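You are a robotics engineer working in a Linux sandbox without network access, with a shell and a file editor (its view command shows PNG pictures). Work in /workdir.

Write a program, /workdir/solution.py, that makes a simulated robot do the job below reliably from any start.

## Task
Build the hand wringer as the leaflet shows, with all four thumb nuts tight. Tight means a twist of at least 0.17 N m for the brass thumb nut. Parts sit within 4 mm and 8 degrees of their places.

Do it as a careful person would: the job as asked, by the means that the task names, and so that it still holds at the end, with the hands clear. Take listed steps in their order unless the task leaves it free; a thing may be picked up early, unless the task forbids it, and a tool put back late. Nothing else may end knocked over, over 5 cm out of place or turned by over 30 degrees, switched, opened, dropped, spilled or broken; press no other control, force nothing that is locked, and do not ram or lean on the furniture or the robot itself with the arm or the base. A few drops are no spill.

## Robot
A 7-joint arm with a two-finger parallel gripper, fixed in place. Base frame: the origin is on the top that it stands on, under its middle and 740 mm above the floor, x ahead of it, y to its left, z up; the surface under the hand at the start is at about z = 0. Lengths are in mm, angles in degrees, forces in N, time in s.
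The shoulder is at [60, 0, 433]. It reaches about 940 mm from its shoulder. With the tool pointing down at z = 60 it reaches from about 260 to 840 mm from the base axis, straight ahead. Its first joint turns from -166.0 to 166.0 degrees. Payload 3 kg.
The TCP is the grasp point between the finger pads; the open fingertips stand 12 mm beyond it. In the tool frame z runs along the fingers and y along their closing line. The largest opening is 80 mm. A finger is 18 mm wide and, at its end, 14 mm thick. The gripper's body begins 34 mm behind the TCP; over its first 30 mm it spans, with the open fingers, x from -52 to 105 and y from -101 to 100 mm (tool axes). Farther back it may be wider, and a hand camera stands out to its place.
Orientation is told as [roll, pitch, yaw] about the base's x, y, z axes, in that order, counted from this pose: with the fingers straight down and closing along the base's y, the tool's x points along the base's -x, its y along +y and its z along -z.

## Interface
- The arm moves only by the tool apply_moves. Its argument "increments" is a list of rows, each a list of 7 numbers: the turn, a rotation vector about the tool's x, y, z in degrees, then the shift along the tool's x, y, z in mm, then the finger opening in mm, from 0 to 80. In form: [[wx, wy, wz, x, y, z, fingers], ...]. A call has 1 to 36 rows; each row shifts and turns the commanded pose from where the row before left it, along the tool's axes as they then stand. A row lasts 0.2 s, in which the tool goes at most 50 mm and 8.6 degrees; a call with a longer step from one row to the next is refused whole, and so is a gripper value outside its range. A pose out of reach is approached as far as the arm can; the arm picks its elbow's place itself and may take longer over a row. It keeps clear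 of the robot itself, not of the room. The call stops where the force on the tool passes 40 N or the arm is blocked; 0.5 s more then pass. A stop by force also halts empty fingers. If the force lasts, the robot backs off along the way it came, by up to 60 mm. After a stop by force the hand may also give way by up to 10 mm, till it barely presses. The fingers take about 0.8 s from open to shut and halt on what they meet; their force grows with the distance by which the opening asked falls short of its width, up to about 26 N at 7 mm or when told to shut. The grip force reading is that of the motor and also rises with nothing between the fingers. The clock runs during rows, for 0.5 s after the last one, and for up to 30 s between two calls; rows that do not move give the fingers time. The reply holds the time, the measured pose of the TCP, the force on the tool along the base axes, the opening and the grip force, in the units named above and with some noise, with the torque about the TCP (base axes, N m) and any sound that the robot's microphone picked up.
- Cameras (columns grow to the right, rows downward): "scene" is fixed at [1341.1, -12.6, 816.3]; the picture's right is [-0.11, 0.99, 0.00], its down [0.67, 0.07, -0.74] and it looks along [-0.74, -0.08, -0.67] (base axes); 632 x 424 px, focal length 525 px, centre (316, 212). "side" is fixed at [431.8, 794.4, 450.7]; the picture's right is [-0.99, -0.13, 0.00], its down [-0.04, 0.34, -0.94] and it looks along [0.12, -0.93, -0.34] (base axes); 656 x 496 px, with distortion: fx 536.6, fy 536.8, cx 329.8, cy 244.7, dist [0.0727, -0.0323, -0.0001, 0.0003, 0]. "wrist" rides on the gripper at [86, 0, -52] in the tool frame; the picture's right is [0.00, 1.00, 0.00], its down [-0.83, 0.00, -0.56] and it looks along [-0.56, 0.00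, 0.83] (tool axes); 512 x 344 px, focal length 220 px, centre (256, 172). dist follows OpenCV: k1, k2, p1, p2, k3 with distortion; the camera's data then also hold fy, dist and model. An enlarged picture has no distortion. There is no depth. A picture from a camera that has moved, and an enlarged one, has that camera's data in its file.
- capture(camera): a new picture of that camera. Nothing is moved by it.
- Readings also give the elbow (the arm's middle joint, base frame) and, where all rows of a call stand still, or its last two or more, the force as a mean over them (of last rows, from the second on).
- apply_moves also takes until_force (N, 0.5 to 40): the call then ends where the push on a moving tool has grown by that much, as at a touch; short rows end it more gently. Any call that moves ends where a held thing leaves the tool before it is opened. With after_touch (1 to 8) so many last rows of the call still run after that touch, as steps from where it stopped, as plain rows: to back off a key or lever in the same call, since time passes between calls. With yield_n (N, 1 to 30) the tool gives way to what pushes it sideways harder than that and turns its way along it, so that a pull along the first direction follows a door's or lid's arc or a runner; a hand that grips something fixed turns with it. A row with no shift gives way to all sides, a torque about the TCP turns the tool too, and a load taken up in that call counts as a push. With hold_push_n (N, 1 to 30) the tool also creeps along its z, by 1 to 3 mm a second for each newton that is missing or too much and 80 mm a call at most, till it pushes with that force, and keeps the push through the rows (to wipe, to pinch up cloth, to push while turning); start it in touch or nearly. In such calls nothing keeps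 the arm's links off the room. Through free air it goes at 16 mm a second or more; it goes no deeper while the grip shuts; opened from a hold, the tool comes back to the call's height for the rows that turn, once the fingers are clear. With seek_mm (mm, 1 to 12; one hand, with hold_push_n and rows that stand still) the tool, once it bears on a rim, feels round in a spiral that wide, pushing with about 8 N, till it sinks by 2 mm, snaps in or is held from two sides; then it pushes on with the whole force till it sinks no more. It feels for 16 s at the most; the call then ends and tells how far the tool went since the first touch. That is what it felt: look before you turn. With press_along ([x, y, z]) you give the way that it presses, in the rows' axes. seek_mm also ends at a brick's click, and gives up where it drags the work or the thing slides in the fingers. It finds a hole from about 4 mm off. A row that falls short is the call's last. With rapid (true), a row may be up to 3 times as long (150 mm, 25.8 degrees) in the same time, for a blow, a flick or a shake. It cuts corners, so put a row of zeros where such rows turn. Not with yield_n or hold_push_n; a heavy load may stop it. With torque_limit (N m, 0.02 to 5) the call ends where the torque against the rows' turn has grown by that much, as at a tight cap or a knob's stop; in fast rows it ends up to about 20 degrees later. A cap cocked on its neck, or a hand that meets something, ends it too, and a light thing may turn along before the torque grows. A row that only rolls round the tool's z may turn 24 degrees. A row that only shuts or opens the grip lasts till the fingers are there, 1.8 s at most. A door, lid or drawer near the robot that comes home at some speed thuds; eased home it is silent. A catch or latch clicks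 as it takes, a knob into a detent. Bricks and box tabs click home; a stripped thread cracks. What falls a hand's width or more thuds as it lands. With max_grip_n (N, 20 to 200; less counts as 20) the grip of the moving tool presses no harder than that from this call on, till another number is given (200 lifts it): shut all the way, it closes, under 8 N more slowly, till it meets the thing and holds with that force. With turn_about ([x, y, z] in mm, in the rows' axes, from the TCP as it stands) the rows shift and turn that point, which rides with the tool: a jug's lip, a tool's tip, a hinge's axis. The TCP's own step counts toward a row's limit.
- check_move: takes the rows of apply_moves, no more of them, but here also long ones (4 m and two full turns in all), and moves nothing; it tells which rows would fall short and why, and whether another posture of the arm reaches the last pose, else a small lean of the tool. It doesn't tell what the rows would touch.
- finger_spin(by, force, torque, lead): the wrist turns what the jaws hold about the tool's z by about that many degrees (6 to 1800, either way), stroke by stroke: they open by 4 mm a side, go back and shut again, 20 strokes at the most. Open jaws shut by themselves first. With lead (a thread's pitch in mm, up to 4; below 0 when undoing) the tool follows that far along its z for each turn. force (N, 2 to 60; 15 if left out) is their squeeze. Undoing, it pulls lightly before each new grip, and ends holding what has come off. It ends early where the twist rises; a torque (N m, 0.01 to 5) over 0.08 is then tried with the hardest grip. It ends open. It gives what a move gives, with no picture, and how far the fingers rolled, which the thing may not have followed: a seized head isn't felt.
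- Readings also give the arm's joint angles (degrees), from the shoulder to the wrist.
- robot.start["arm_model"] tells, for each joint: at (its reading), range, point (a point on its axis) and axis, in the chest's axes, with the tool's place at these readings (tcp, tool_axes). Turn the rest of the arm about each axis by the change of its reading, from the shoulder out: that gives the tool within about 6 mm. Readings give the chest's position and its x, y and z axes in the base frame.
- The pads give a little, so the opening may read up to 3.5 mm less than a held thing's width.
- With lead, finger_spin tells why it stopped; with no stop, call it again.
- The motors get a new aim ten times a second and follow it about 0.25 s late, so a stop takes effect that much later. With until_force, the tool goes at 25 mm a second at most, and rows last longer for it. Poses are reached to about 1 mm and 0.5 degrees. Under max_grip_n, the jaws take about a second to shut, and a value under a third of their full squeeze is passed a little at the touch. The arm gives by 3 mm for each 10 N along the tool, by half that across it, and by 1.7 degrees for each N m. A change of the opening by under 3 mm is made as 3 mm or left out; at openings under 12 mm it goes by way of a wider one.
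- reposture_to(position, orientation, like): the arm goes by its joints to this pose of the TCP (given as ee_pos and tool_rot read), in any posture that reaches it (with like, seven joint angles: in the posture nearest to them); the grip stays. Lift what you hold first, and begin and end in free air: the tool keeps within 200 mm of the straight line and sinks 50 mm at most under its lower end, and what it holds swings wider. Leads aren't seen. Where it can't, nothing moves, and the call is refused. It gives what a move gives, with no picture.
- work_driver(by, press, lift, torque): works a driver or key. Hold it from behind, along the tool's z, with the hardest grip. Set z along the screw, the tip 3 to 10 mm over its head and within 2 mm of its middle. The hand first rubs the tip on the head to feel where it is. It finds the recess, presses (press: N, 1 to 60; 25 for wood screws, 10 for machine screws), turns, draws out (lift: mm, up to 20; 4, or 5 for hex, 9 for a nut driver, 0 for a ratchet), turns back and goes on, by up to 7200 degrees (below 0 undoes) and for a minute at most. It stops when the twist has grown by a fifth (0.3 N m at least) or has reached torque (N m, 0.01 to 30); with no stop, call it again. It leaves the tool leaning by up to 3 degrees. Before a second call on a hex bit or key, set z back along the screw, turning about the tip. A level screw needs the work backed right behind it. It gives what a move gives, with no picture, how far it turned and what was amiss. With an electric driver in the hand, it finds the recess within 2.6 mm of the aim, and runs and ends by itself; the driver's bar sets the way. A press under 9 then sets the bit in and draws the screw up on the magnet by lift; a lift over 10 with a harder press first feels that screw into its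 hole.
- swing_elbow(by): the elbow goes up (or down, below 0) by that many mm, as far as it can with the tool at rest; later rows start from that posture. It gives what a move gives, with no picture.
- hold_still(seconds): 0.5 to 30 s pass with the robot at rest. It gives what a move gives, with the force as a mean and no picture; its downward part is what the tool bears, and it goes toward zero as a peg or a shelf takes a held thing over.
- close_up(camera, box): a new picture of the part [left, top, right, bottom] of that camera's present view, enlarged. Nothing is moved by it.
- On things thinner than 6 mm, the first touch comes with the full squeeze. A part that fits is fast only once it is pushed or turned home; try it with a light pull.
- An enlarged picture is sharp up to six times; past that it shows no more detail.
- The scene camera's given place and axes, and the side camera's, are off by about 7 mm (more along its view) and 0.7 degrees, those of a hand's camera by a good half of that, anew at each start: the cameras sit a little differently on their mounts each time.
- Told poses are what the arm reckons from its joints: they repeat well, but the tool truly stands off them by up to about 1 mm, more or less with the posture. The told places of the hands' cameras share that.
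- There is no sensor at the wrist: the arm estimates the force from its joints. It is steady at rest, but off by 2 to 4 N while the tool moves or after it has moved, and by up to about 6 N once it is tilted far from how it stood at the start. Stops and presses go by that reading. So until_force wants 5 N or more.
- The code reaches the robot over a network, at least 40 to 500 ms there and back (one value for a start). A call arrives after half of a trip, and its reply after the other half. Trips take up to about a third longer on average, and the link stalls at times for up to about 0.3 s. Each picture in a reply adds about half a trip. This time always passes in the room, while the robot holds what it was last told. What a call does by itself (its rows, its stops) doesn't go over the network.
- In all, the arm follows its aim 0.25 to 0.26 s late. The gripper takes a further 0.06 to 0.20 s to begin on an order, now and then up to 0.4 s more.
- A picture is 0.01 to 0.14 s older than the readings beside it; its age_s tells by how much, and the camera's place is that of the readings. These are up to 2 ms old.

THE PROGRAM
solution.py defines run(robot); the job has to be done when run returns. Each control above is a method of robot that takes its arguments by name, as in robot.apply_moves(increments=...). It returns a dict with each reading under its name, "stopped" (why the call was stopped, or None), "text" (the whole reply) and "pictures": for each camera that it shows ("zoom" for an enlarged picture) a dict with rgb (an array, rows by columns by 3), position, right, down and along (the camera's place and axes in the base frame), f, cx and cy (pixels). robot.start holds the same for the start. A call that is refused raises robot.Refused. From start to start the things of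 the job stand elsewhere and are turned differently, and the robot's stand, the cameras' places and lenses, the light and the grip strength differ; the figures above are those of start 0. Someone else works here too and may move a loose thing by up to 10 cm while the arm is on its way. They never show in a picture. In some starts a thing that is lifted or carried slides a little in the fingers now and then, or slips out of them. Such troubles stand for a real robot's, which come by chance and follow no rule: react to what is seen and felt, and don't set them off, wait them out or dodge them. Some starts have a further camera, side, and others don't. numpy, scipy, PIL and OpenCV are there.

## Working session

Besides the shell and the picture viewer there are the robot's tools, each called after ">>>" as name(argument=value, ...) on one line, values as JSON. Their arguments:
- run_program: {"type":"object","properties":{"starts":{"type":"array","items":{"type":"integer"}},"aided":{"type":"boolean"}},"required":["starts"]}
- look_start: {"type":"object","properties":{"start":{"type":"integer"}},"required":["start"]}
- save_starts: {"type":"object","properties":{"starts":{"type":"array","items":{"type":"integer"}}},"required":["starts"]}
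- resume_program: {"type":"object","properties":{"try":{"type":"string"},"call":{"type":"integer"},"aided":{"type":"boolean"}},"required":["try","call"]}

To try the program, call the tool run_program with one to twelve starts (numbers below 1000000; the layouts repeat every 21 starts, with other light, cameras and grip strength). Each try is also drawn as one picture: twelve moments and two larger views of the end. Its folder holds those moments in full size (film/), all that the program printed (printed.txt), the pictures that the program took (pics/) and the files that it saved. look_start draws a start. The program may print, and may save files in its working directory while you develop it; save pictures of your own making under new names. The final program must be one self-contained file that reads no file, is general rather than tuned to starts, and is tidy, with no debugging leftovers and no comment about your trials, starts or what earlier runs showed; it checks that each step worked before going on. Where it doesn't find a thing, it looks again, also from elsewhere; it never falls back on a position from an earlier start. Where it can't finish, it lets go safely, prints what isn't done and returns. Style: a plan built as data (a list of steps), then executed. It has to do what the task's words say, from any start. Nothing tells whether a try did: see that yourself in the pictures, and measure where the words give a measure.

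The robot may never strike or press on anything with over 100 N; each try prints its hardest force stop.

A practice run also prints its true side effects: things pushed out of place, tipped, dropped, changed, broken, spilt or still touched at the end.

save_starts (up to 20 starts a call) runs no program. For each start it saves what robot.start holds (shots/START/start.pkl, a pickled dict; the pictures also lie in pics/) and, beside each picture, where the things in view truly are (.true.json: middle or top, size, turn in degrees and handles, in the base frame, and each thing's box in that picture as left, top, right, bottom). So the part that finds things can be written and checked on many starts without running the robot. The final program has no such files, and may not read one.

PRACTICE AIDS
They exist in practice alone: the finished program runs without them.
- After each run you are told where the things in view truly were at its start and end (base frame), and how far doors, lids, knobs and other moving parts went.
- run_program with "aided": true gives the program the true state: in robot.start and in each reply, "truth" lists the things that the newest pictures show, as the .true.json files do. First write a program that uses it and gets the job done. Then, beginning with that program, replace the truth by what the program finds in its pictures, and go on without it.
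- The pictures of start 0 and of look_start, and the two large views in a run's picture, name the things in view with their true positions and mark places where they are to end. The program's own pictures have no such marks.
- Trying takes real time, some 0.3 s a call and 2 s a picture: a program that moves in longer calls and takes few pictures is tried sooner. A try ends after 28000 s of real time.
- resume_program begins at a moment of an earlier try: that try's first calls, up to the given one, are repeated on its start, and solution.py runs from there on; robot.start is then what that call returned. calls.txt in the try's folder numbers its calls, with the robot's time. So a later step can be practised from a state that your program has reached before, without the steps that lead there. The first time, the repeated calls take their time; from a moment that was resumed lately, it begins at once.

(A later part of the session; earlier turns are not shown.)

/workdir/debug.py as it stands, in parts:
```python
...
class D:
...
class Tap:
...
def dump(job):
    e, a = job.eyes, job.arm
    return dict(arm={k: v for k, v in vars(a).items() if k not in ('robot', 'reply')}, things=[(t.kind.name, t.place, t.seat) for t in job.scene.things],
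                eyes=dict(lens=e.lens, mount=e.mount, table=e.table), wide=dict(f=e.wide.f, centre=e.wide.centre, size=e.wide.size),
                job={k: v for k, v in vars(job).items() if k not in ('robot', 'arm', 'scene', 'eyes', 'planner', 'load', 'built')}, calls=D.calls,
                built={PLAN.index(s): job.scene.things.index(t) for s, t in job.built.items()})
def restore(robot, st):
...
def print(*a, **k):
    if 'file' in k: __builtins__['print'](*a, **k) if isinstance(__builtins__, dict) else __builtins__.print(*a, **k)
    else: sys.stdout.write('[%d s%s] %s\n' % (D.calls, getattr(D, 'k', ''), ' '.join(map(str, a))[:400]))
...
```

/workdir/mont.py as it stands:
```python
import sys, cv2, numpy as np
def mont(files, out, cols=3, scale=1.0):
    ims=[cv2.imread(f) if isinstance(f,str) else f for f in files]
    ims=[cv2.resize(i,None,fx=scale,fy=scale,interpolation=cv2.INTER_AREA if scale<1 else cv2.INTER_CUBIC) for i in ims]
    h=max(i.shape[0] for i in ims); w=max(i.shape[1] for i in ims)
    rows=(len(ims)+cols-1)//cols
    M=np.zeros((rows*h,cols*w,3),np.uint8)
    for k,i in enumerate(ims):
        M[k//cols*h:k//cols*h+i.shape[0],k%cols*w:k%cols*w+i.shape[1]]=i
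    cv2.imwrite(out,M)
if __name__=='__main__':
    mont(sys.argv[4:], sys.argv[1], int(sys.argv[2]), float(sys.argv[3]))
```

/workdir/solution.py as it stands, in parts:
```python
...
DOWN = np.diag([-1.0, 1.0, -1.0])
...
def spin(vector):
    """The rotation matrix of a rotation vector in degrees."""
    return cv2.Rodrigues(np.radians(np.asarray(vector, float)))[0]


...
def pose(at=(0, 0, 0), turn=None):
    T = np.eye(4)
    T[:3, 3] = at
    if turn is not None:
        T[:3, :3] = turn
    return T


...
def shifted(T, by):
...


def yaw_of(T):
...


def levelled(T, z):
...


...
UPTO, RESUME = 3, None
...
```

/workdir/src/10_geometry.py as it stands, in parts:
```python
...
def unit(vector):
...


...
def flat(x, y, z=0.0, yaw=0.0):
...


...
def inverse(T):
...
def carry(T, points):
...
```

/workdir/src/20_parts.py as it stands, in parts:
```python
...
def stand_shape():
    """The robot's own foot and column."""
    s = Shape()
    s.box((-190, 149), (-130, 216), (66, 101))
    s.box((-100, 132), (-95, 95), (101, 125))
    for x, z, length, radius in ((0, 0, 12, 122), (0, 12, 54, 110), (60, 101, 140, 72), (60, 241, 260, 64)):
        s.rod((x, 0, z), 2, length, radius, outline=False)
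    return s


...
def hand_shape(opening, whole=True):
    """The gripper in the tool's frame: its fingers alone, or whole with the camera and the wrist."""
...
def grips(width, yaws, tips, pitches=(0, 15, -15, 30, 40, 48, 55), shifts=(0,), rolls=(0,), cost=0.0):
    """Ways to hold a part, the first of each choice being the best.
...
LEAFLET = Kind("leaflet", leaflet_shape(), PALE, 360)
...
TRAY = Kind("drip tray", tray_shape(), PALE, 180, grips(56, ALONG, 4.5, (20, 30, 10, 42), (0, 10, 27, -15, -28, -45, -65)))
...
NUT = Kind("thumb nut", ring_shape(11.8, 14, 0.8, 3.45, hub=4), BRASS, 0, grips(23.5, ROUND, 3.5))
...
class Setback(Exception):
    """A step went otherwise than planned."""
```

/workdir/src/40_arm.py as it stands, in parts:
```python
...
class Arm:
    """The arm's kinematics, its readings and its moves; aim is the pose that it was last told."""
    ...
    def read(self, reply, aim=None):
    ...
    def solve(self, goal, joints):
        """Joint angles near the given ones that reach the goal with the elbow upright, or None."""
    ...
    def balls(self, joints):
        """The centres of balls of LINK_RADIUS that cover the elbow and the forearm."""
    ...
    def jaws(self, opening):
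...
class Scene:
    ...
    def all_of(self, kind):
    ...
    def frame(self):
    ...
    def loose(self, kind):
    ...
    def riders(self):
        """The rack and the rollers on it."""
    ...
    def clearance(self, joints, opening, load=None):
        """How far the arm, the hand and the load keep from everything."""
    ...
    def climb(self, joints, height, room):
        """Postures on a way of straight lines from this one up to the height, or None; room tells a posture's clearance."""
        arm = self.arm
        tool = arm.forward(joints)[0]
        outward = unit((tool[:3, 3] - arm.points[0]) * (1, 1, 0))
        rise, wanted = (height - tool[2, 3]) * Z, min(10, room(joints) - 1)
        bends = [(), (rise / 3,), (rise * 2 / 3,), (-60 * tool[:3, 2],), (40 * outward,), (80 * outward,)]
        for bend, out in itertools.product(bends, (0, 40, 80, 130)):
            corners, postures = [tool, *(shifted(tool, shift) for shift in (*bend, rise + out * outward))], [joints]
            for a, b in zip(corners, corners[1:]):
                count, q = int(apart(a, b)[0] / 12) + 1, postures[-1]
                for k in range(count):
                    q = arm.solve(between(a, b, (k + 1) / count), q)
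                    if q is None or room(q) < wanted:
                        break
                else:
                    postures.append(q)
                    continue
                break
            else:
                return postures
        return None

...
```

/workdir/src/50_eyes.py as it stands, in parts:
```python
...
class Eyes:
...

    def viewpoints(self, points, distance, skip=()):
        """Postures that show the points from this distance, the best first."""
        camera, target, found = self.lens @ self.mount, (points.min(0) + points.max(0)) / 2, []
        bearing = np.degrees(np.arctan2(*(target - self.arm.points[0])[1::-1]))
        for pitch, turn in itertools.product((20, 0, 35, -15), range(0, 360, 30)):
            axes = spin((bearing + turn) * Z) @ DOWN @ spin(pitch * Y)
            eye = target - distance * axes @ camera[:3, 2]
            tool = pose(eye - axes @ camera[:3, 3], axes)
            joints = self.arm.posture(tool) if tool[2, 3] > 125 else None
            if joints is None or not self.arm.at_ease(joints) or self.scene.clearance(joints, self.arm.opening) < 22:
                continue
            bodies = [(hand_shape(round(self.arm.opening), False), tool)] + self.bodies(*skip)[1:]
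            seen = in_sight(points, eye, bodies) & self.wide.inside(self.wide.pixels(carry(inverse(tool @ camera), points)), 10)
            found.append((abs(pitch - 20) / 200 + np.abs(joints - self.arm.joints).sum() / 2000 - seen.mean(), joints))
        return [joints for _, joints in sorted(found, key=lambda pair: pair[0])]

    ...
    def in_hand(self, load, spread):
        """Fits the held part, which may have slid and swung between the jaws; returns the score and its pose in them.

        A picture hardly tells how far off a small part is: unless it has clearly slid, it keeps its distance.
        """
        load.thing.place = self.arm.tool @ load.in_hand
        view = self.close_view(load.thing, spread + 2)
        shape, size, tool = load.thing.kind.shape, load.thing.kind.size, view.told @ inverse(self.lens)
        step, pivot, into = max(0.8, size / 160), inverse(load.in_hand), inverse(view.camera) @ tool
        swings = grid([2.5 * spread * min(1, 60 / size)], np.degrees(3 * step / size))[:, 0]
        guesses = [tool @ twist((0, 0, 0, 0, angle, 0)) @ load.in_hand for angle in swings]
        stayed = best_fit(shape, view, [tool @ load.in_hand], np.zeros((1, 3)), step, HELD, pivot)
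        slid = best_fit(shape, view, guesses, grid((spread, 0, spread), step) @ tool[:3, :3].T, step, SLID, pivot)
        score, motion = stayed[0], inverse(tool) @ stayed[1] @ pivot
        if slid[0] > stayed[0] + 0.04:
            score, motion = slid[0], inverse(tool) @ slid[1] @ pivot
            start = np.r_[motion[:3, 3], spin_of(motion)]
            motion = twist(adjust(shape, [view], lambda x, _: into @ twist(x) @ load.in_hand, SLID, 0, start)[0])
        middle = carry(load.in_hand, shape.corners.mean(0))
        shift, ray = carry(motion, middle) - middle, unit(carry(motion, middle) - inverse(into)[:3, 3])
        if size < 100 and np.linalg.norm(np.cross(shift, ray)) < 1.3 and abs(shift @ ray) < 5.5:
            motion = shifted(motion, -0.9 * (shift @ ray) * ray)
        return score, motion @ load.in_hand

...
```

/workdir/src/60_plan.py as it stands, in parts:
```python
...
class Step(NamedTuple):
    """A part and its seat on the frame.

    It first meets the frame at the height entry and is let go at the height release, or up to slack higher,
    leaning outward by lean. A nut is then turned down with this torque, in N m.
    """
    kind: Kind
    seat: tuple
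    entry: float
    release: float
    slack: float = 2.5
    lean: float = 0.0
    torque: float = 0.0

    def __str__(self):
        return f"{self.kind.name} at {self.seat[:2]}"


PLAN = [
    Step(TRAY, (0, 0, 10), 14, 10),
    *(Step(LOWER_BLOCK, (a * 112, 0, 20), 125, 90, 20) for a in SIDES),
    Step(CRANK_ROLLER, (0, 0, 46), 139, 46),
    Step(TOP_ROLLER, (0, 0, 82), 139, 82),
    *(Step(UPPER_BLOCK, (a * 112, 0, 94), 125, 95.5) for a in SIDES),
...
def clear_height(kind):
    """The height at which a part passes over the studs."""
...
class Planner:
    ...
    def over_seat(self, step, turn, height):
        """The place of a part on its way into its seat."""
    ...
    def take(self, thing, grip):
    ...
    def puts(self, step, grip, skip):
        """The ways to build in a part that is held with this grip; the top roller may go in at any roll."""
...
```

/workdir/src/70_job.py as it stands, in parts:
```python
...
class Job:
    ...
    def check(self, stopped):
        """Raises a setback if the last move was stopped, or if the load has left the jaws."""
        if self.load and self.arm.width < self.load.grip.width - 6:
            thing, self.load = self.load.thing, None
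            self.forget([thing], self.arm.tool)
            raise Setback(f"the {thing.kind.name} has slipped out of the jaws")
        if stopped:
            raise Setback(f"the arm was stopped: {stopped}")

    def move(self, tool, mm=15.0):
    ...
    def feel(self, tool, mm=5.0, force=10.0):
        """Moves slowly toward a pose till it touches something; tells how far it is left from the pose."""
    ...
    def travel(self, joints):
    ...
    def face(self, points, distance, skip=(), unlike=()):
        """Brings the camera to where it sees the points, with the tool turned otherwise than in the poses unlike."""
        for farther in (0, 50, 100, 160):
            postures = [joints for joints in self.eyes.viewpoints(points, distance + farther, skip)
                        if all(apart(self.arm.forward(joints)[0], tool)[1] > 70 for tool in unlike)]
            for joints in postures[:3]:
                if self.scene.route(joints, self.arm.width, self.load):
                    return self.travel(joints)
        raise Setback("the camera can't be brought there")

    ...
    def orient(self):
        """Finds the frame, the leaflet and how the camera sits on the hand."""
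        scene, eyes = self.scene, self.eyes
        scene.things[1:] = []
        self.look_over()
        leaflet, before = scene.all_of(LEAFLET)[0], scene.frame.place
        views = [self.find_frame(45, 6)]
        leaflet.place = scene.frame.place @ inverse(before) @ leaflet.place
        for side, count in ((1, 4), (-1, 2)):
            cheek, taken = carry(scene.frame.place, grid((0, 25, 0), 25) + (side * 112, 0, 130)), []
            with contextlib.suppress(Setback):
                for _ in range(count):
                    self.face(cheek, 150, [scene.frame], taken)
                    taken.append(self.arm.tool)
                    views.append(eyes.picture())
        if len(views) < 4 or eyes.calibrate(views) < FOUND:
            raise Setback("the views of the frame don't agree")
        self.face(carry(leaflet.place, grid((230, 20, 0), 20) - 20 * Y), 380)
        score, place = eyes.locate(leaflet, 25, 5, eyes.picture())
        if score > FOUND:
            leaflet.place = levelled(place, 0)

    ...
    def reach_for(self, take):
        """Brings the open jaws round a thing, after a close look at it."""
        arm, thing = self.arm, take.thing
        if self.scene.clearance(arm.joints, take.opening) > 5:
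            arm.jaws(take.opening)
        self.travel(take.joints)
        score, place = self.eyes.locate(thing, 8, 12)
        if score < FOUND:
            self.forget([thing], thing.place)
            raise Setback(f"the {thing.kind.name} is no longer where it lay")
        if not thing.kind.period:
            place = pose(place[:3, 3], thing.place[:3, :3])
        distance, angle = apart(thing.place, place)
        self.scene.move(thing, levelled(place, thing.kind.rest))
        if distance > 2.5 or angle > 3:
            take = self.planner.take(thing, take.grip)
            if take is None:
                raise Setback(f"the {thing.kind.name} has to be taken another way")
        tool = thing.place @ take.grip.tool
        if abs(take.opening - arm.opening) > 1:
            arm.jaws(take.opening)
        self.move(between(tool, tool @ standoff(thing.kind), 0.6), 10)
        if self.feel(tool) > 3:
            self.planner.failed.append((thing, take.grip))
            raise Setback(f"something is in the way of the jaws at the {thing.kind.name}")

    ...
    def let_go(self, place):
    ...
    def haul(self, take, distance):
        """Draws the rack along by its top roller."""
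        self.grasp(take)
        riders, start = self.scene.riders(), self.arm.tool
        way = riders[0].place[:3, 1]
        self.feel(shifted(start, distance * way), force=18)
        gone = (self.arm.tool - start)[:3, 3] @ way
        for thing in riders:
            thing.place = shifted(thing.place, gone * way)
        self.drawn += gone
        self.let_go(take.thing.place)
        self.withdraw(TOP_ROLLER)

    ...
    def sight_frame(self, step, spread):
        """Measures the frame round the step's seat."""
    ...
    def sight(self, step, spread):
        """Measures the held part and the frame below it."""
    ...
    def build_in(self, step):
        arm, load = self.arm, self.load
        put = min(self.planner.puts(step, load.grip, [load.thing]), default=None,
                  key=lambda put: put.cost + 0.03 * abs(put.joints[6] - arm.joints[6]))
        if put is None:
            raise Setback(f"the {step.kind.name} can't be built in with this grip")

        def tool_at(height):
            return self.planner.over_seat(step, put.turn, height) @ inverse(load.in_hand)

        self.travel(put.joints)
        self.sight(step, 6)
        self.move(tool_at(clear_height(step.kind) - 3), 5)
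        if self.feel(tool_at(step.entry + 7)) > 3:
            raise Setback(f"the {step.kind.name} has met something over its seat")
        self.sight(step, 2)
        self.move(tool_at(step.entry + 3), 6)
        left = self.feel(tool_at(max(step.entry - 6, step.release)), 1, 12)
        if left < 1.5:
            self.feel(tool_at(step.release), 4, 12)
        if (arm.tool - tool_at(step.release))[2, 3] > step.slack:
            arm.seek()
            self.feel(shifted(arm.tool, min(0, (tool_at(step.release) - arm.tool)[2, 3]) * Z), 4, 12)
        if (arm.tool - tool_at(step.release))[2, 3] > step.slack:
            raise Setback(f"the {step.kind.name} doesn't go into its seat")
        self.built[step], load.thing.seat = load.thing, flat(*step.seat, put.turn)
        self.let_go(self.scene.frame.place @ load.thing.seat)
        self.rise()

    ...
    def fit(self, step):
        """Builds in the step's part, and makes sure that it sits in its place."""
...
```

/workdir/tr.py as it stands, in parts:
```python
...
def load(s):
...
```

```bash
cd /workdir; cut -c1-230 runs/027_start0/trace.txt | sed -n '1,75p' | grep -v ' fit ' | cut -c1-260; ls runs/027_start0; python3 - <<'E'
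import pickle
T=pickle.load(open('/workdir/runs/027_start0/truths.pkl','rb'))
for c,t in T:
    print(c,[(x['name'][:12],x.get('centre'),x.get('turn',x.get('yaw'))) for x in t if 'nut' in x['name']][:5])
print(T[-1][1][0])
E
```

```text
[420] STEP 11 thumb nut at (-112, -25) real 0
[421]    apply_moves 1  t672 [ 440.8 -104.5  204.1] [  0.   19.9 101.7] F [ 0.4 -1.7  1.2] w 35.5   
[422]    reposture_to 0  t675 [617.4 -33.5 214.7] [ 0.2  0.1 60.1] F [ 1.1 -0.9  0.4] w 35.5   
[423]    apply_moves 12  t678 [616.9 -34.   80.4] [ 0.1  0.1 60.2] F [ 0.6 -0.8  0.9] w 35.5   
[426]    apply_moves 3  t680 [618.2 -33.1  54.9] [ 0.1  0.1 60.2] F [ 1.2 -0.7  1.8] w 35.5   
[427]    apply_moves 8 10.0 t683 [617.4 -33.4  15.6] [ 0.1  0.1 60.2] F [ 0.9 -1.3  0.7] w 35.5   
[428]    apply_moves 1  t684 [617.4 -33.5  15.7] [ 0.1  0.1 60.2] F [ 1.2 -1.2  0.8] w 23.0   
[429]    apply_moves 7 25 t686 [617.3 -33.5  45.5] [ 0.1  0.1 60.2] F [ 0.4  0.1 -1.1] w 23.0   
[430]    reposture_to 0  t688 [ 627.5 -267.2  215.5] [-0.2  0.  30.5] F [ 1.8  0.7 -1. ] w 23.0   
[431]    apply_moves 3  t689 [ 627.2 -266.3  180.5] [-0.2  0.  30.7] F [-0.1  0.   0.5] w 23.0   
[435]    apply_moves 1  t692 [ 627.4 -266.8  177.1] [ 0.1  0.4 30.7] F [ 0.2 -0.4  0.8] w 23.0   
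[436]    apply_moves 1 10.0 t693 [ 627.5 -266.8  172.8] [ 0.   0.4 30.7] F [ 0.4 -0.8  0.9] w 23.0   
[440]    apply_moves 1  t696 [ 627.4 -266.8  168.4] [ 0.1  0.4 30.7] F [ 0.4 -1.4  1.1] w 23.0   
[441]    apply_moves 9 12 t698 [ 627.2 -266.3  159.2] [ 0.   0.4 30.7] F [ 0.8 -1.2  1.4] w 23.0   
[442]    apply_moves 1 12 t699 [ 627.1 -266.8  156.5] [ 0.   0.4 30.7] F [ 0.8 -1.9 -0.8] w 22.9   
[443]    apply_moves 1  t700 [ 627.1 -266.7  156.6] [ 0.   0.4 30.7] F [ 0.5 -1.   0.9] w 28.9   
[444]    apply_moves 5 15 t702 [ 627.1 -266.4  182.1] [ 0.   0.4 30.7] F [ 2.1 -0.3  0.1] w 28.9   
[445]    apply_moves 2  t703 [ 627.  -266.4  200.5] [ 0.   0.4 30.7] F [ 0.9 -0.9  0.1] w 28.9   
[446]    reposture_to 0  t704 [ 634.7 -242.1  216.1] [ 0.1 19.9 65. ] F [ 0.7 -0.2  0.3] w 28.9   
[450]    reposture_to 0  t710 [ 633.7 -291.1  216. ] [ -0.1  20.  -85.4] F [ 1.   1.1 -0.2] w 28.9   
[454]    reposture_to 0  t718 [ 602.9 -261.5  215.7] [  0.2  19.9 154.9] F [ 0.6 -0.8  1.6] w 28.9   
[457] inspect thumb nut at (-112, -25) [3.78 0.43]
[458]    apply_moves 1  t722 [ 602.9 -261.4  215.7] [  0.1  19.8 154.8] F [ 0.7 -0.8  1.6] w 32.9   
[459]    reposture_to 0  t725 [ 626.9 -266.7  180. ] [ 0.   0.2 30.5] F [0.9 0.2 0.4] w 32.9   
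[462]    apply_moves 9 10.0 t730 [ 627.9 -266.5  154.2] [ 0.   0.1 30.5] F [-0.1  0.2  1.2] w 32.9   
[463]    finger_spin 0  t782 [ 626.5 -267.   150.5] [  -0.6    0.4 -150.5] F [ 0.8 -0.9 -0.4] w 36.9  fingers rolled: 900.0 strokes: 6 
[464]    apply_moves 2 10.0 t783 [ 627.6 -266.8  154.1] [  -0.1    0.2 -150.5] F [ 1.4 -0.1  0.9] w 32.9   
[465]    finger_spin 0  t844 [ 626.  -267.1  151. ] [   0.3   -0.1 -151.3] F [ 1.8 -0.6 -0.4] w 35.8  fingers rolled: 900.0 strokes: 6 
[466]    apply_moves 2 10.0 t845 [ 628.2 -267.4  153.6] [  -0.2    0.1 -151.3] F [ 1.9 -0.8 -1.1] w 32.8   
[467]    finger_spin 0  t912 [ 626.5 -267.7  151.7] [ -0.3   0.3 -47.6] F [1.2 0.  0.5] w 35.8  fingers rolled: 676.0 strokes: 7 
[468]    apply_moves 1 10.0 t914 [ 627.4 -266.5  153.7] [  0.1   0.  -47.6] F [ 1.2 -0.3  0.4] w 32.8   
[469]    finger_spin 0  t940 [ 626.3 -267.3  153.5] [  0.   -0.3 -21.3] F [ 0.7 -0.4  0.5] w 35.8 the twist at the wrist rose to the torque asked for fingers rolled: 153.0 strokes: 4 stopped 
[470]    apply_moves 6 15 t942 [ 626.2 -267.2  178.5] [  0.   -0.3 -21.3] F [ 1.3 -0.5  0.3] w 32.8   
[471]    apply_moves 2  t943 [ 625.8 -267.3  200.3] [  0.   -0.3 -21.3] F [-0.3 -0.9 -0.1] w 32.8   
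[472]    reposture_to 0  t945 [ 634.3 -242.6  216. ] [-0.2 19.9 65. ] F [ 1.  -1.6  0.9] w 32.8   
[475] inspect thumb nut at (-112, -25) [0.35 0.91]
[475] SETBACK the nut is not yet tight
[476]    apply_moves 5 15 t949 [ 634.2 -242.4  241.4] [-0.3 19.9 64.7] F [ 1.4 -0.7  1.1] w 32.8   
[477]    apply_moves 1  t950 [ 634.2 -242.3  241.3] [-0.3 19.9 64.7] F [ 1.3 -0.7  1. ] w 32.8   
[478]    reposture_to 0  t951 [ 627.  -267.1  180.4] [ 0.  -0.1 30.5] F [ 1.  -0.1  1.4] w 32.8   
[481]    apply_moves 10 10.0 t955 [ 627.2 -266.6  153.6] [ 0.   0.  30.5] F [ 0.8 -0.8  2.1] w 32.8   
[482]    finger_spin 0  t996 [ 626.3 -267.3  153.1] [  0.    0.1 -19.2] F [ 1.  -0.7  0.4] w 36.7 the twist at the wrist rose to the torque asked for fingers rolled: 406.0 strokes: 5 stopped 
[483]    apply_moves 6 15 t998 [ 626.4 -267.1  178.4] [  0.    0.1 -19.2] F [ 1.  -0.1 -0.2] w 32.7   
[484]    apply_moves 2  t999 [ 626.2 -267.5  200.3] [  0.    0.1 -19.2] F [ 1.2 -1.2  0.5] w 32.7   
[485]    reposture_to 0  t1002 [ 634.5 -242.7  215.6] [-0.1 20.2 64.7] F [ 0.5 -0.8  1.5] w 32.7   
[488] inspect thumb nut at (-112, -25) [0.2  1.13]
[488] SETBACK the nut is not yet tight
[489]    apply_moves 5 15 t1005 [ 634.3 -242.7  240.6] [-0.2 20.1 64.5] F [ 1.5 -0.2  1. ] w 32.7   
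[490]    apply_moves 1  t1006 [ 634.3 -242.7  240.5] [-0.2 20.1 64.5] F [ 1.5 -0.2  1. ] w 32.7   
[491]    reposture_to 0  t1008 [ 627.5 -267.2  180. ] [ 0.3  0.  30.5] F [ 1.6 -0.1  0.5] w 32.7   
[494]    apply_moves 10 10.0 t1012 [ 627.3 -266.5  153.6] [ 0.3  0.1 30.7] F [ 1.4 -0.2  0.6] w 32.7   
[495]    finger_spin 0  t1047 [ 626.7 -266.8  152.8] [ 0.  -0.3 40.5] F [ 0.8 -0.2 -0.1] w 36.7 the twist at the wrist rose to the torque asked for fingers rolled: 226.0 strokes: 5 stopped 
[496]    apply_moves 6 15 t1049 [ 626.8 -267.5  178. ] [ 0.  -0.3 40.5] F [ 1.7 -0.4 -0.1] w 32.7   
[497]    apply_moves 2  t1050 [ 626.4 -267.1  200.7] [ 0.  -0.3 40.5] F [ 1.1 -0.3 -0.1] w 32.7   
[498]    reposture_to 0  t1052 [ 634.1 -242.6  215.4] [-0.2 19.9 64.7] F [ 0.7 -0.3  1.8] w 32.7   
calls.txt
film
film.png
fits
log.pkl
pics
printed.txt
solution.py
state11.pkl
trace.txt
truths.pkl
425 [('brass thumb ', [345.0, -117.0, 7.0], 149.0), ('brass thumb ', [283.0, -34.0, 7.0], 125.0), ('brass thumb ', [509.0, -27.0, 7.0], 173.0)]
433 [('brass thumb ', [345.0, -117.0, 7.0], 149.0), ('brass thumb ', [283.0, -34.0, 7.0], 125.0), ('brass thumb ', [509.0, -27.0, 7.0], 173.0)]
434 [('brass thumb ', [345.0, -117.0, 7.0], 149.0), ('brass thumb ', [283.0, -34.0, 7.0], 125.0), ('brass thumb ', [509.0, -27.0, 7.0], 173.0)]
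438 [('brass thumb ', [345.0, -117.0, 7.0], 149.0), ('brass thumb ', [283.0, -34.0, 7.0], 125.0), ('brass thumb ', [509.0, -27.0, 7.0], 173.0)]
439 [('brass thumb ', [345.0, -117.0, 7.0], 149.0), ('brass thumb ', [283.0, -34.0, 7.0], 125.0), ('brass thumb ', [509.0, -27.0, 7.0], 173.0)]
448 [('brass thumb ', [345.0, -117.0, 7.0], 149.0), ('brass thumb ', [283.0, -34.0, 7.0], 125.0), ('brass thumb ', [509.0, -27.0, 7.0], 173.0)]
449 [('brass thumb ', [345.0, -117.0, 7.0], 149.0), ('brass thumb ', [283.0, -34.0, 7.0], 125.0), ('brass thumb ', [509.0, -27.0, 7.0], 173.0)]
452 [('brass thumb ', [345.0, -117.0, 7.0], 149.0), ('brass thumb ', [283.0, -34.0, 7.0], 125.0), ('brass thumb ', [509.0, -27.0, 7.0], 173.0)]
453 [('brass thumb ', [345.0, -117.0, 7.0], 149.0), ('brass thumb ', [283.0, -34.0, 7.0], 125.0), ('brass thumb ', [509.0, -27.0, 7.0], 173.0)]
456 [('brass thumb ', [345.0, -117.0, 7.0], 149.0), ('brass thumb ', [283.0, -34.0, 7.0], 125.0), ('brass thumb ', [509.0, -27.0, 7.0], 173.0)]
457 [('brass thumb ', [345.0, -117.0, 7.0], 149.0), ('brass thumb ', [283.0, -34.0, 7.0], 125.0), ('brass thumb ', [509.0, -27.0, 7.0], 173.0)]
461 [('brass thumb ', [345.0, -117.0, 7.0], 149.0), ('brass thumb ', [283.0, -34.0, 7.0], 125.0), ('brass thumb ', [509.0, -27.0, 7.0], 173.0)]
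474 [('brass thumb ', [345.0, -117.0, 7.0], 149.0), ('brass thumb ', [283.0, -34.0, 7.0], 125.0), ('brass thumb ', [509.0, -27.0, 7.0], 173.0)]
475 [('brass thumb ', [345.0, -117.0, 7.0], 149.0), ('brass thumb ', [283.0, -34.0, 7.0], 125.0), ('brass thumb ', [509.0, -27.0, 7.0], 173.0)]
480 [('brass thumb ', [345.0, -117.0, 7.0], 149.0), ('brass thumb ', [283.0, -34.0, 7.0], 125.0), ('brass thumb ', [509.0, -27.0, 7.0], 173.0)]
487 [('brass thumb ', [345.0, -117.0, 7.0], 149.0), ('brass thumb ', [283.0, -34.0, 7.0], 125.0), ('brass thumb ', [509.0, -27.0, 7.0], 173.0)]
488 [('brass thumb ', [345.0, -117.0, 7.0], 149.0), ('brass thumb ', [283.0, -34.0, 7.0], 125.0), ('brass thumb ', [509.0, -27.0, 7.0], 173.0)]
493 [('brass thumb ', [345.0, -117.0, 7.0], 149.0), ('brass thumb ', [283.0, -34.0, 7.0], 125.0), ('brass thumb ', [509.0, -27.0, 7.0], 173.0)]
500 [('brass thumb ', [345.0, -117.0, 7.0], 149.0), ('brass thumb ', [283.0, -34.0, 7.0], 125.0), ('brass thumb ', [509.0, -27.0, 7.0], 173.0)]
501 [('brass thumb ', [345.0, -117.0, 7.0], 149.0), ('brass thumb ', [283.0, -34.0, 7.0], 125.0), ('brass thumb ', [509.0, -27.0, 7.0], 173.0)]
506 [('brass thumb ', [345.0, -117.0, 7.0], 149.0), ('brass thumb ', [283.0, -34.0, 7.0], 125.0), ('brass thumb ', [509.0, -27.0, 7.0], 173.0)]
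513 [('brass thumb ', [345.0, -117.0, 7.0], 149.0), ('brass thumb ', [283.0, -34.0, 7.0], 125.0), ('brass thumb ', [509.0, -27.0, 7.0], 173.0)]
514 [('brass thumb ', [345.0, -117.0, 7.0], 149.0), ('brass thumb ', [283.0, -34.0, 7.0], 125.0), ('brass thumb ', [509.0, -27.0, 7.0], 173.0)]
519 [('brass thumb ', [345.0, -117.0, 7.0], 149.0), ('brass thumb ', [283.0, -34.0, 7.0], 125.0), ('brass thumb ', [509.0, -27.0, 7.0], 173.0)]
526 [('brass thumb ', [345.0, -117.0, 7.0], 149.0), ('brass thumb ', [283.0, -34.0, 7.0], 125.0), ('brass thumb ', [509.0, -27.0, 7.0], 173.0)]
527 [('brass thumb ', [345.0, -117.0, 7.0], 149.0), ('brass thumb ', [283.0, -34.0, 7.0], 125.0), ('brass thumb ', [509.0, -27.0, 7.0], 173.0)]
532 [('brass thumb ', [345.0, -117.0, 7.0], 149.0), ('brass thumb ', [283.0, -34.0, 7.0], 125.0), ('brass thumb ', [509.0, -27.0, 7.0], 173.0)]
541 [('brass thumb ', [345.0, -117.0, 7.0], 149.0), ('brass thumb ', [283.0, -34.0, 7.0], 125.0), ('brass thumb ', [509.0, -27.0, 7.0], 173.0)]
542 [('brass thumb ', [345.0, -117.0, 7.0], 149.0), ('brass thumb ', [283.0, -34.0, 7.0], 125.0), ('brass thumb ', [509.0, -27.0, 7.0], 173.0)]
{'name': 'wringer frame', 'centre': [528.0, -207.0, 75.0], 'size': [264.0, 150.0, 150.0], 'yaw': 136.0, 'tilt': 0, 'foot_top_z': [0.0, 150.0]}
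```

```bash
cd /workdir; cat dev.py | head -30; cat tr.py; export OMP_NUM_THREADS=1 OPENBLAS_NUM_THREADS=1; python3 - <<'E'
exec(open('/workdir/dev.py').read())
import pickle,json
np.set_printoptions(precision=0,suppress=True,linewidth=200)
class R: pass
for s in range(0,20):
    r=R(); r.start=pickle.load(open(f'/workdir/shots/{s}/start.pkl','rb'))
    T=json.load(open(f'/workdir/shots/{s}/pics/000_scene.true.json'))
    T=T if isinstance(T,list) else T.get('things',T)
    f=[t for t in T if 'frame' in t['name']][0]
    F=flat(*f['centre'][:2],0,f['yaw'])
    a=Arm(r); b=a.balls(a.joints); k=b[:,2].argmax()
    print(s,'q3 %.0f'%a.joints[2],'tool',carry(inverse(F),a.tool[:3,3]),'top ball',k,carry(inverse(F),b[k]),'ball7',carry(inverse(F),b[7]),'ball5',carry(inverse(F),b[5]),'base',carry(inverse(F),[60,0,0]))
E
```

```text
import pickle, json, glob, sys, time
for _f in ('10_geometry','20_parts','30_vision','40_arm','50_eyes','60_plan','70_job'): exec(open(f'/workdir/src/{_f}.py').read())
from mont import mont
np.set_printoptions(precision=2,suppress=True,linewidth=170)
def draw(view, shape, T, im=None, col=(255,0,255), sc=1):
    if im is None: im=cv2.resize(np.ascontiguousarray(view.rgb[:,:,::-1]),None,fx=sc,fy=sc,interpolation=cv2.INTER_CUBIC); im=(255*(im/255.)**0.7).astype(np.uint8)
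    p,px,n=view.outline(shape,T)
    for u in px: cv2.circle(im,tuple(int(v) for v in np.round(((u+.5)*sc-.5)*16)),12,col,-1,cv2.LINE_AA,4)
    return im
def dimfit(make, dims, views, to_camera, sigma, dsig=1.0, reach=10, rounds=10, x=None, fixed=()):
    """dev: like adjust, with the dims free too"""
    names=[n for n in dims if n not in fixed]; sigma=np.r_[sigma,[dsig]*len(names)]; n0=len(sigma)-len(names)
    x=np.r_[np.zeros(n0) if x is None else x, np.zeros(len(names))]
    def mk(x): return make(**{**dims,**{n:dims[n]+v for n,v in zip(names,x[n0:])}})
    for width in np.r_[np.geomspace(reach/2,0.9,rounds),0.9,0.9]:
        N,b=np.diag(1/sigma**2),-x/sigma**2; sh=mk(x); shs=[mk(x+1e-4*e) for e in np.eye(len(x))[n0:]]; st=[]
        for k,v in enumerate(views):
            T=to_camera(x[:n0],k); keep,P,px,nr=v.outline(sh,T)
            if len(P)<4: st.append((0,0)); continue
            off,w=v.ridges(px,nr,int(2.5*width)+1); fo=(w*(np.abs(off)<1.5)).max(1).mean()
            w=w*np.exp(-.5*(off/width)**2); tot=w.sum(1); miss=(w*off).sum(1)/(tot+1e-6); tr=tot/(tot+.3)/(1+width)**2
            J=[((v.pixels(carry(to_camera(x[:n0]+e,k),P))-px)*nr).sum(1)*100 for e in .01*np.eye(n0)]
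            for s2 in shs:
                P2=s2.edges(inverse(T)[:3,3])[0]
                J.append(((v.pixels(carry(T,P2[keep]))-px)*nr).sum(1)*1e4 if len(P2)==len(keep) else 0*miss)
            J=np.stack(J,1); N+=J.T@(J*tr[:,None]); b+=J.T@(miss*tr); st.append((round(fo,2),round(float(np.sqrt((miss**2*tr).sum()/tr.sum())),2)))
        x+=np.linalg.solve(N,b)
    sd=np.sqrt(np.diag(np.linalg.inv(N)))
    print(' '.join(f'{n}={dims[n]+v:.2f}({s:.2f})' for n,v,s in zip(names,x[n0:],sd[n0:]))); print([(round(float(a),2),b) for a,b in st])
    return x[:n0], mk(x)
import pickle, json, numpy as np
def load(s):
    d=pickle.load(open(f'/workdir/shots/{s}/start.pkl','rb'))
    th={}
    for c in d['pictures']:
        for t in json.load(open(f'/workdir/shots/{s}/pics/000_{c}.true.json'))['things']:
            th[(t['name'],tuple(t['centre']))]=t
    return d, list(th.values())
0 q3 0 tool [ 88. 220. 341.] top ball 0 [505. 173. 759.] ball7 [374. 188. 745.] ball5 [275. 199. 647.] base [480. 176.   0.]
1 q3 -41 tool [ 32. 298. 284.] top ball 0 [409. 257. 754.] ball7 [283. 278. 718.] ball5 [202. 285. 604.] base [457. 222.   0.]
2 q3 2 tool [ 121. -204.  282.] top ball 0 [386.  67. 752.] ball7 [297. -24. 716.] ball5 [240. -82. 602.] base [433. 115.   0.]
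3 q3 -0 tool [-31. -74. 310.] top ball 0 [316. 141. 745.] ball7 [205.  72. 724.] ball5 [124.  22. 620.] base [400. 192.   0.]
4 q3 -0 tool [ 50.  88. 298.] top ball 0 [442.  61. 752.] ball7 [313.  69. 723.] ball5 [226.  76. 613.] base [510.  56.   0.]
5 q3 3 tool [ 390. -101.  359.] top ball 0 [480. 322. 754.] ball7 [454. 192. 749.] ball5 [432.  88. 658.] base [461. 266.   0.]
6 q3 4 tool [ -42. -104.  263.] top ball 0 [335. -93. 737.] ball7 [208. -96. 699.] ball5 [127. -99. 585.] base [455. -93.   0.]
7 q3 2 tool [ 267. -293.  337.] top ball 0 [544.  19. 759.] ball7 [457. -80. 743.] ball5 [ 392. -153.  643.] base [549.  29.   0.]
8 q3 -1 tool [145.  63. 298.] top ball 0 [518. 168. 759.] ball7 [394. 133. 727.] ball5 [312. 110. 616.] base [536. 172.   0.]
9 q3 -0 tool [ 301. -364.  264.] top ball 0 [418.  33. 689.] ball7 [381. -93. 672.] ball5 [ 353. -186.  572.] base [474. 227.   0.]
10 q3 7 tool [ 379. -301.  343.] top ball 0 [526.  94. 757.] ball7 [483. -31. 744.] ball5 [ 447. -125.  647.] base [499.  60.   0.]
11 q3 -41 tool [113. -78. 303.] top ball 0 [398. 195. 755.] ball7 [297. 114. 726.] ball5 [235.  49. 618.] base [450. 184.   0.]
12 q3 -2 tool [-107.  167.  297.] top ball 0 [297. 172. 739.] ball7 [166. 170. 715.] ball5 [ 74. 169. 610.] base [412. 175.   0.]
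13 q3 -1 tool [ 95. 283. 302.] top ball 0 [485. 222. 755.] ball7 [357. 242. 726.] ball5 [269. 256. 618.] base [539. 212.   0.]
14 q3 2 tool [ 231. -207.  301.] top ball 0 [419. 153. 739.] ball7 [358.  37. 716.] ball5 [315. -46. 612.] base [473. 255.   0.]
15 q3 0 tool [136. 195. 363.] top ball 0 [569. 173. 758.] ball7 [436. 180. 752.] ball5 [330. 185. 661.] base [534. 175.   0.]
16 q3 -38 tool [ 146. -120.  361.] top ball 0 [512. 112. 754.] ball7 [394.  53. 748.] ball5 [306.  -8. 658.] base [544.  64.   0.]
17 q3 0 tool [ 397. -360.  269.] top ball 0 [456.  19. 735.] ball7 [ 436. -107.  700.] ball5 [ 423. -190.  588.] base [475. 142.   0.]
18 q3 0 tool [ 46.  91. 342.] top ball 0 [465. 134. 758.] ball7 [334. 120. 744.] ball5 [234. 110. 647.] base [500. 137.   0.]
19 q3 1 tool [-50. -37. 279.] top ball 0 [301. 195. 695.] ball7 [191. 123. 681.] ball5 [107.  67. 583.] base [466. 300.   0.]
```

```bash
cd /workdir; for r in runs/0[01]*; do echo $r $(ls $r/pics 2>/dev/null | grep -c png) $(wc -l < $r/calls.txt); done; python3 - <<'E'
import json,glob
for f in sorted(glob.glob('/workdir/runs/0[01]*/pics/*wrist.json')):
    j=json.load(open(f)); a=j.get('along')
    if a and a[2]>-0.2: print(f,j['position'],a)
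E
```

```text
runs/002_start0 13 10
runs/004_start0 31 81
runs/005_start0 55 141
runs/006_start0 11 32
runs/007_start0 3
runs/008_start0 85 143
runs/009_start0 6 57
runs/010_start0 75 167
runs/011_start0 56 148
runs/012_start0 57 167
runs/013_start0 3 107
runs/014_start0 55 128
runs/015_start0 44 137
runs/016_start0 6 161
runs/017_start0 10 225
runs/018_start0 0 246
runs/019_start0 10 259
/workdir/runs/006_start0/pics/005_wrist.json [584.3, 63.3, 450.8] [0.4691, -0.8202, 0.3275]
/workdir/runs/006_start0/pics/007_wrist.json [532.9, 271.7, 450.4] [-0.165, -0.9286, 0.3325]
/workdir/runs/009_start0/pics/006_wrist.json [560.5, -76.9, 350.8] [0.0009, -0.9453, 0.3263]
/workdir/runs/009_start0/pics/010_wrist.json [725.3, -231.0, 380.8] [-0.3204, -0.8892, 0.3267]
/workdir/runs/009_start0/pics/014_wrist.json [496.2, 168.5, 350.2] [0.3209, -0.8881, 0.3291]bash: runs/007_start0/calls.txt: No such file or directory
```

```bash
cd /workdir; python3 mont.py v/m.png 3 1.0 runs/006_start0/pics/005_wrist.png runs/006_start0/pics/007_wrist.png runs/009_start0/pics/006_wrist.png runs/009_start0/pics/010_wrist.png runs/009_start0/pics/014_wrist.png; tail -25 runs/009_start0/solution.py
```

```text
        st=inverse(arm.tool)@G
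        r=robot.check_move(increments=[[*spin_of(st).tolist(),*st[:3,3].tolist(),80]])
        q=arm.solve(G,arm.joints)
        print('chk',G[:3,3],None if q is None else q.round(),'|',r['text'][:330].replace('\n',' '))
    arm.slide(shifted(arm.tool,40*Z))
    to(T((520,0,330)))
    for p,yaw,pitch in (((560,-150,420),-90,-75),((700,-300,450),-110,-75),((520,100,420),-70,-75)):
        if to(T(p,yaw,pitch)):
            robot.hold_still(seconds=.5)
            log.append(dict(pic=robot.capture(camera='wrist')['pictures']['wrist']))
    to(T((600,100,250)))
    to(T((760,0,120)))
    for x in (820,830,840,850,860): chk(T((x,0,46)))
    for x in (860,870,880,890,900): chk(T((x,0,46),0,-15))
    to(T((400,0,250)))
    for x in (300,270,250,230,210): chk(T((x,0,20)))
    for x in (270,250,230,210,190): chk(T((x,0,20),0,20))
    for x in (330,300,270,250): chk(T((x,0,200)))
    to(T((400,0,250),90))
    for x in (300,280,260,240): chk(T((x,0,20),90))
    for x in (280,260,240,220): chk(T((x,0,20),90,0,-20))
    to(T((400,0,250),179))
    for x in (300,280,260,240): chk(T((x,0,20),179))
    for x in (260,240,220,200,180): chk(T((x,0,20),179,-25))
    pickle.dump(log,open('log.pkl','wb'))
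```

View /workdir/v/m.png

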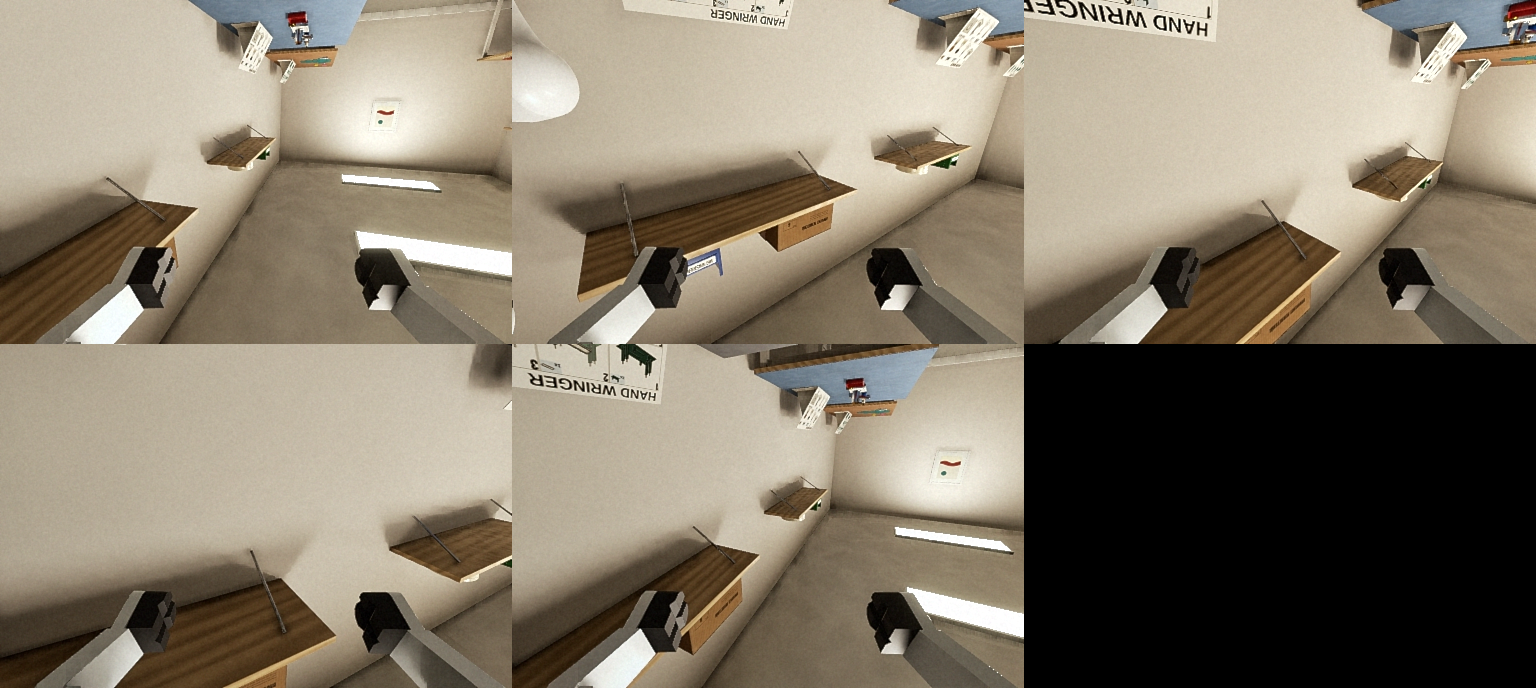

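```bash
cd /workdir; export OMP_NUM_THREADS=1 OPENBLAS_NUM_THREADS=1; python3 - <<'E'
exec(open('/workdir/dev.py').read())
np.set_printoptions(precision=0,suppress=True,linewidth=200)
F=flat(529.2,-206.7,0,135.53)
def ray(f,u,v):
    j=json.load(open(f'/workdir/runs/{f}_wrist.json')); 
    ff=j.get('f',220); d=np.array(j['along'])+(u-256)/ff*np.array(j['right'])+(v-172)/ff*np.array(j['down'])
    return carry(inverse(F),j['position']), inverse(F)[:3,:3]@unit(d)
def tri(obs):
    A=np.zeros((3,3)); b=np.zeros(3)
    for o in obs:
        p,d=ray(*o); M=np.eye(3)-np.outer(d,d); A+=M; b+=M@p
    x=np.linalg.solve(A,b); return x,[round(float(np.linalg.norm(np.cross(x-ray(*o)[0],ray(*o)[1])))) for o in obs]
P=['006_start0/pics/005','006_start0/pics/007','009_start0/pics/006','009_start0/pics/010','009_start0/pics/014']
print('far wall end',tri([(P[0],107,178),(P[1],287,152),(P[2],238,201),(P[3],251,206),(P[4],183,183)]))
print('far shelf end',tri([(P[0],165,221),(P[1],315,185),(P[2],281,260),(P[3],284,289),(P[4],222,218)]))
print('far front corner',tri([(P[0],197,208),(P[1],345,189),(P[2],316,251),(P[3],336,292),(P[4],247,209)]))
print('far back corner',tri([(P[0],131,202),(P[1],303,176),(P[2],260,221),(P[3],282,234),(P[4],203,202)]))
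for n,(u,v),ax,val in (('near wall end',(110,184),1,480),('near shelf end',(124,257),2,860),('near back corner',(73,233),2,860),('near front',(67,296),2,860)):
    p,d=ray(P[1],u,v); print(n,p+d*(val-p[ax])/d[ax])
E
```

```text
far wall end (array([-408.,  465.,  724.]), [5, 3, 1, 6, 6])
far shelf end (array([-391.,  241.,  840.]), [9, 15, 6, 8, 3])
far front corner (array([-527.,  194.,  861.]), [6, 3, 1, 2, 4])
far back corner (array([-534.,  477.,  876.]), [34, 16, 7, 9, 16])
near wall end [350. 480. 728.]
near shelf end [352. 251. 860.]
near back corner [473. 465. 860.]
near front [466. 182. 860.]
```

```bash
cd /workdir; cp -r src src_bak3; python3 - <<'E'
import re
def sub(f,a,b,n=1):
    s=open(f).read(); assert s.count(a)>=1,(f,a); assert n!=1 or s.count(a)==1,(f,a,s.count(a)); open(f,'w').write(s.replace(a,b))
J,Ey,P,A,Pa='src/70_job.py','src/50_eyes.py','src/60_plan.py','src/40_arm.py','src/20_parts.py'
sub(Pa,"(60, 101, 140, 72), (60, 241, 260, 64)","(60, 101, 140, 84), (60, 241, 260, 70)")
# climb: never come back inward
sub(A,"""        for bend, out in itertools.product(bends, (0, 40, 80, 130)):
            corners, postures = [tool, *(shifted(tool, shift) for shift in (*bend, rise + out * outward))], [joints]
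""","""        for bend, out in itertools.product(bends, (0, 40, 80, 130)):
            if bend and bend[0] @ outward > out + 1:
                continue
            corners, postures = [tool, *(shifted(tool, shift) for shift in (*bend, rise + out * outward))], [joints]
""")
# viewpoints with a load
sub(Ey,'''    def viewpoints(self, points, distance, skip=()):
        """Postures that show the points from this distance, the best first."""
''','''    def viewpoints(self, points, distance, skip, load):
        """Postures that show the points from this distance, the best first; with a load, the camera may look past it."""
''')
sub(Ey,'''        for pitch, turn in itertools.product((20, 0, 35, -15), range(0, 360, 30)):
            axes = spin((bearing + turn) * Z) @ DOWN @ spin(pitch * Y)
            eye = target - distance * axes @ camera[:3, 2]
''','''        for pitch, turn, aside in itertools.product((20, 0, 35, -15), range(0, 360, 30), (0, 0.6, -0.6) if load else (0,)):
            axes = spin((bearing + turn) * Z) @ DOWN @ spin(pitch * Y)
            eye = target - distance * axes @ camera[:3, :3] @ unit(Z + aside * X)
''')
sub(Ey,'''self.scene.clearance(joints, self.arm.opening) < 22:
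                continue
            bodies = [(hand_shape(round(self.arm.opening), False), tool)] + self.bodies(*skip)[1:]
''','''self.scene.clearance(joints, self.arm.width, load) < 22:
                continue
            bodies = [(hand_shape(round(self.arm.width), False), tool)] + self.bodies(*skip, load and load.thing)[1:]
            if load:
                bodies.append((load.thing.kind.shape, tool @ load.in_hand))
''')
sub(J,"self.eyes.viewpoints(points, distance + farther, skip)","self.eyes.viewpoints(points, distance + farther, skip, self.load)")
sub(J,'''            raise Setback(f"the {thing.kind.name} has slipped out of the jaws")
''','''            raise Setback(f"the {thing.kind.name} has slipped out of the jaws")
        if self.load:
            self.load.thing.place = self.arm.tool @ self.load.in_hand
''')
sub(Ey,'''        load.thing.place = self.arm.tool @ load.in_hand
        view = self.close_view''','''        view = self.close_view''')
sub(J,'''        riders, start = self.scene.riders(), self.arm.tool
        way = riders[0].place[:3, 1]
        self.feel(shifted(start, distance * way), force=18)
        gone = (self.arm.tool - start)[:3, 3] @ way
        for thing in riders:
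            thing.place = shifted(thing.place, gone * way)
        self.drawn += gone
        self.let_go(take.thing.place)
''','''        start, origin, way = self.arm.tool, self.load.origin, self.scene.riders()[0].place[:3, 1]
        self.feel(shifted(start, distance * way), force=18)
        gone = (self.arm.tool - start)[:3, 3] @ way
        self.let_go(origin)
        self.scene.move(take.thing, shifted(origin, gone * way))
        self.drawn += gone
''')
sub(J,"self.scene.move(thing, levelled(place, thing.kind.rest))","self.scene.move(thing, levelled(place, thing.place[2, 3]))")
sub(J,'''        leaflet, before = scene.all_of(LEAFLET)[0], scene.frame.place
''','''        leaflet, before = scene.all_of(LEAFLET)[0], scene.frame.place
        behind = (inverse(before) @ self.arm.tool)[1, 3] - 120
        if behind > 0:
            self.move(shifted(self.arm.tool, -behind * before[:3, 1]))
''')
sub(P,'''    leaning outward by lean. A nut is then turned down with this torque, in N m.
''','''    leaning outward by lean. A part that would hide the frame is first held aside by so much. A nut is turned down
    with this torque, in N m.
''')
sub(P,"    lean: float = 0.0\n","    lean: float = 0.0\n    aside: float = 0.0\n")
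sub(P,"Step(TRAY, (0, 0, 10), 14, 10),","Step(TRAY, (0, 0, 10), 14, 10, aside=-75),")
sub(J,'''        self.travel(put.joints)
        self.sight(step, 6)
        self.move(tool_at(clear_height(step.kind) - 3), 5)
''','''        self.travel(put.joints)
        if step.aside:
            self.move(shifted(arm.tool, step.aside * self.scene.frame.place[:3, 1]))
        self.sight(step, 6)
        self.move(tool_at(clear_height(step.kind) - 3), 10)
''')
E
cat > probe.py <<'E'
def run(robot):
    tap = Tap(robot)
    job = D.job = restore(tap, pickle.load(open('/workdir/runs/025_start0/state11.pkl', 'rb')))
    nuts = job.scene.loose(NUT); keep = min(nuts, key=lambda t: np.linalg.norm(t.place[:2, 3] - (509, -27)))
    for t in nuts:
        if t is not keep: t.seat = inverse(job.scene.frame.place) @ t.place
    step = PLAN[11]; job.fit(step); arm = job.arm
    for t in nuts:
        if t is not keep: t.seat = None
    nut, grip = job.built[step], NUT.grips[0]
    put = min(job.planner.puts(step, grip, [nut]), key=lambda put: put.cost + 0.1 * abs(put.joints[6] + 60))
    arm.jaws(grip.width + 9); job.travel(put.joints); job.sight_frame(step, 6)
    def show(tag):
        r = tap.capture(camera='scene'); print(tag, [(t['centre'], t['yaw']) for t in r['truth'] if 'nut' in t['name'] and t['centre'][2] > 50], 'yaw', r['tool_rot'][2], 'j7', r['joint angles'][6], 't', r['t'])
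    show('on')
    centre = (job.planner.over_seat(step, 0, 138) @ grip.tool)[:3, 3]
    for by in (900, 900):
        job.feel(flat(*centre, yaw_of(arm.tool) + 180) @ pose(turn=DOWN), 3)
        arm.read(tap.finger_spin(by=by, lead=1.0)); show('spun')
    pickle.dump(dump(job), open('state50.pkl', 'wb')); print('calls', D.calls)
E
cat > mkp.sh <<'E'
#!/bin/bash
cd /workdir; (cat src/*.py; echo; echo "UPTO, RESUME = 99, None"; cat debug.py probe.py) > solution.py; python3 -m py_compile solution.py
E
chmod +x mkp.sh; ./mkp.sh
```

```text
(no output)
```

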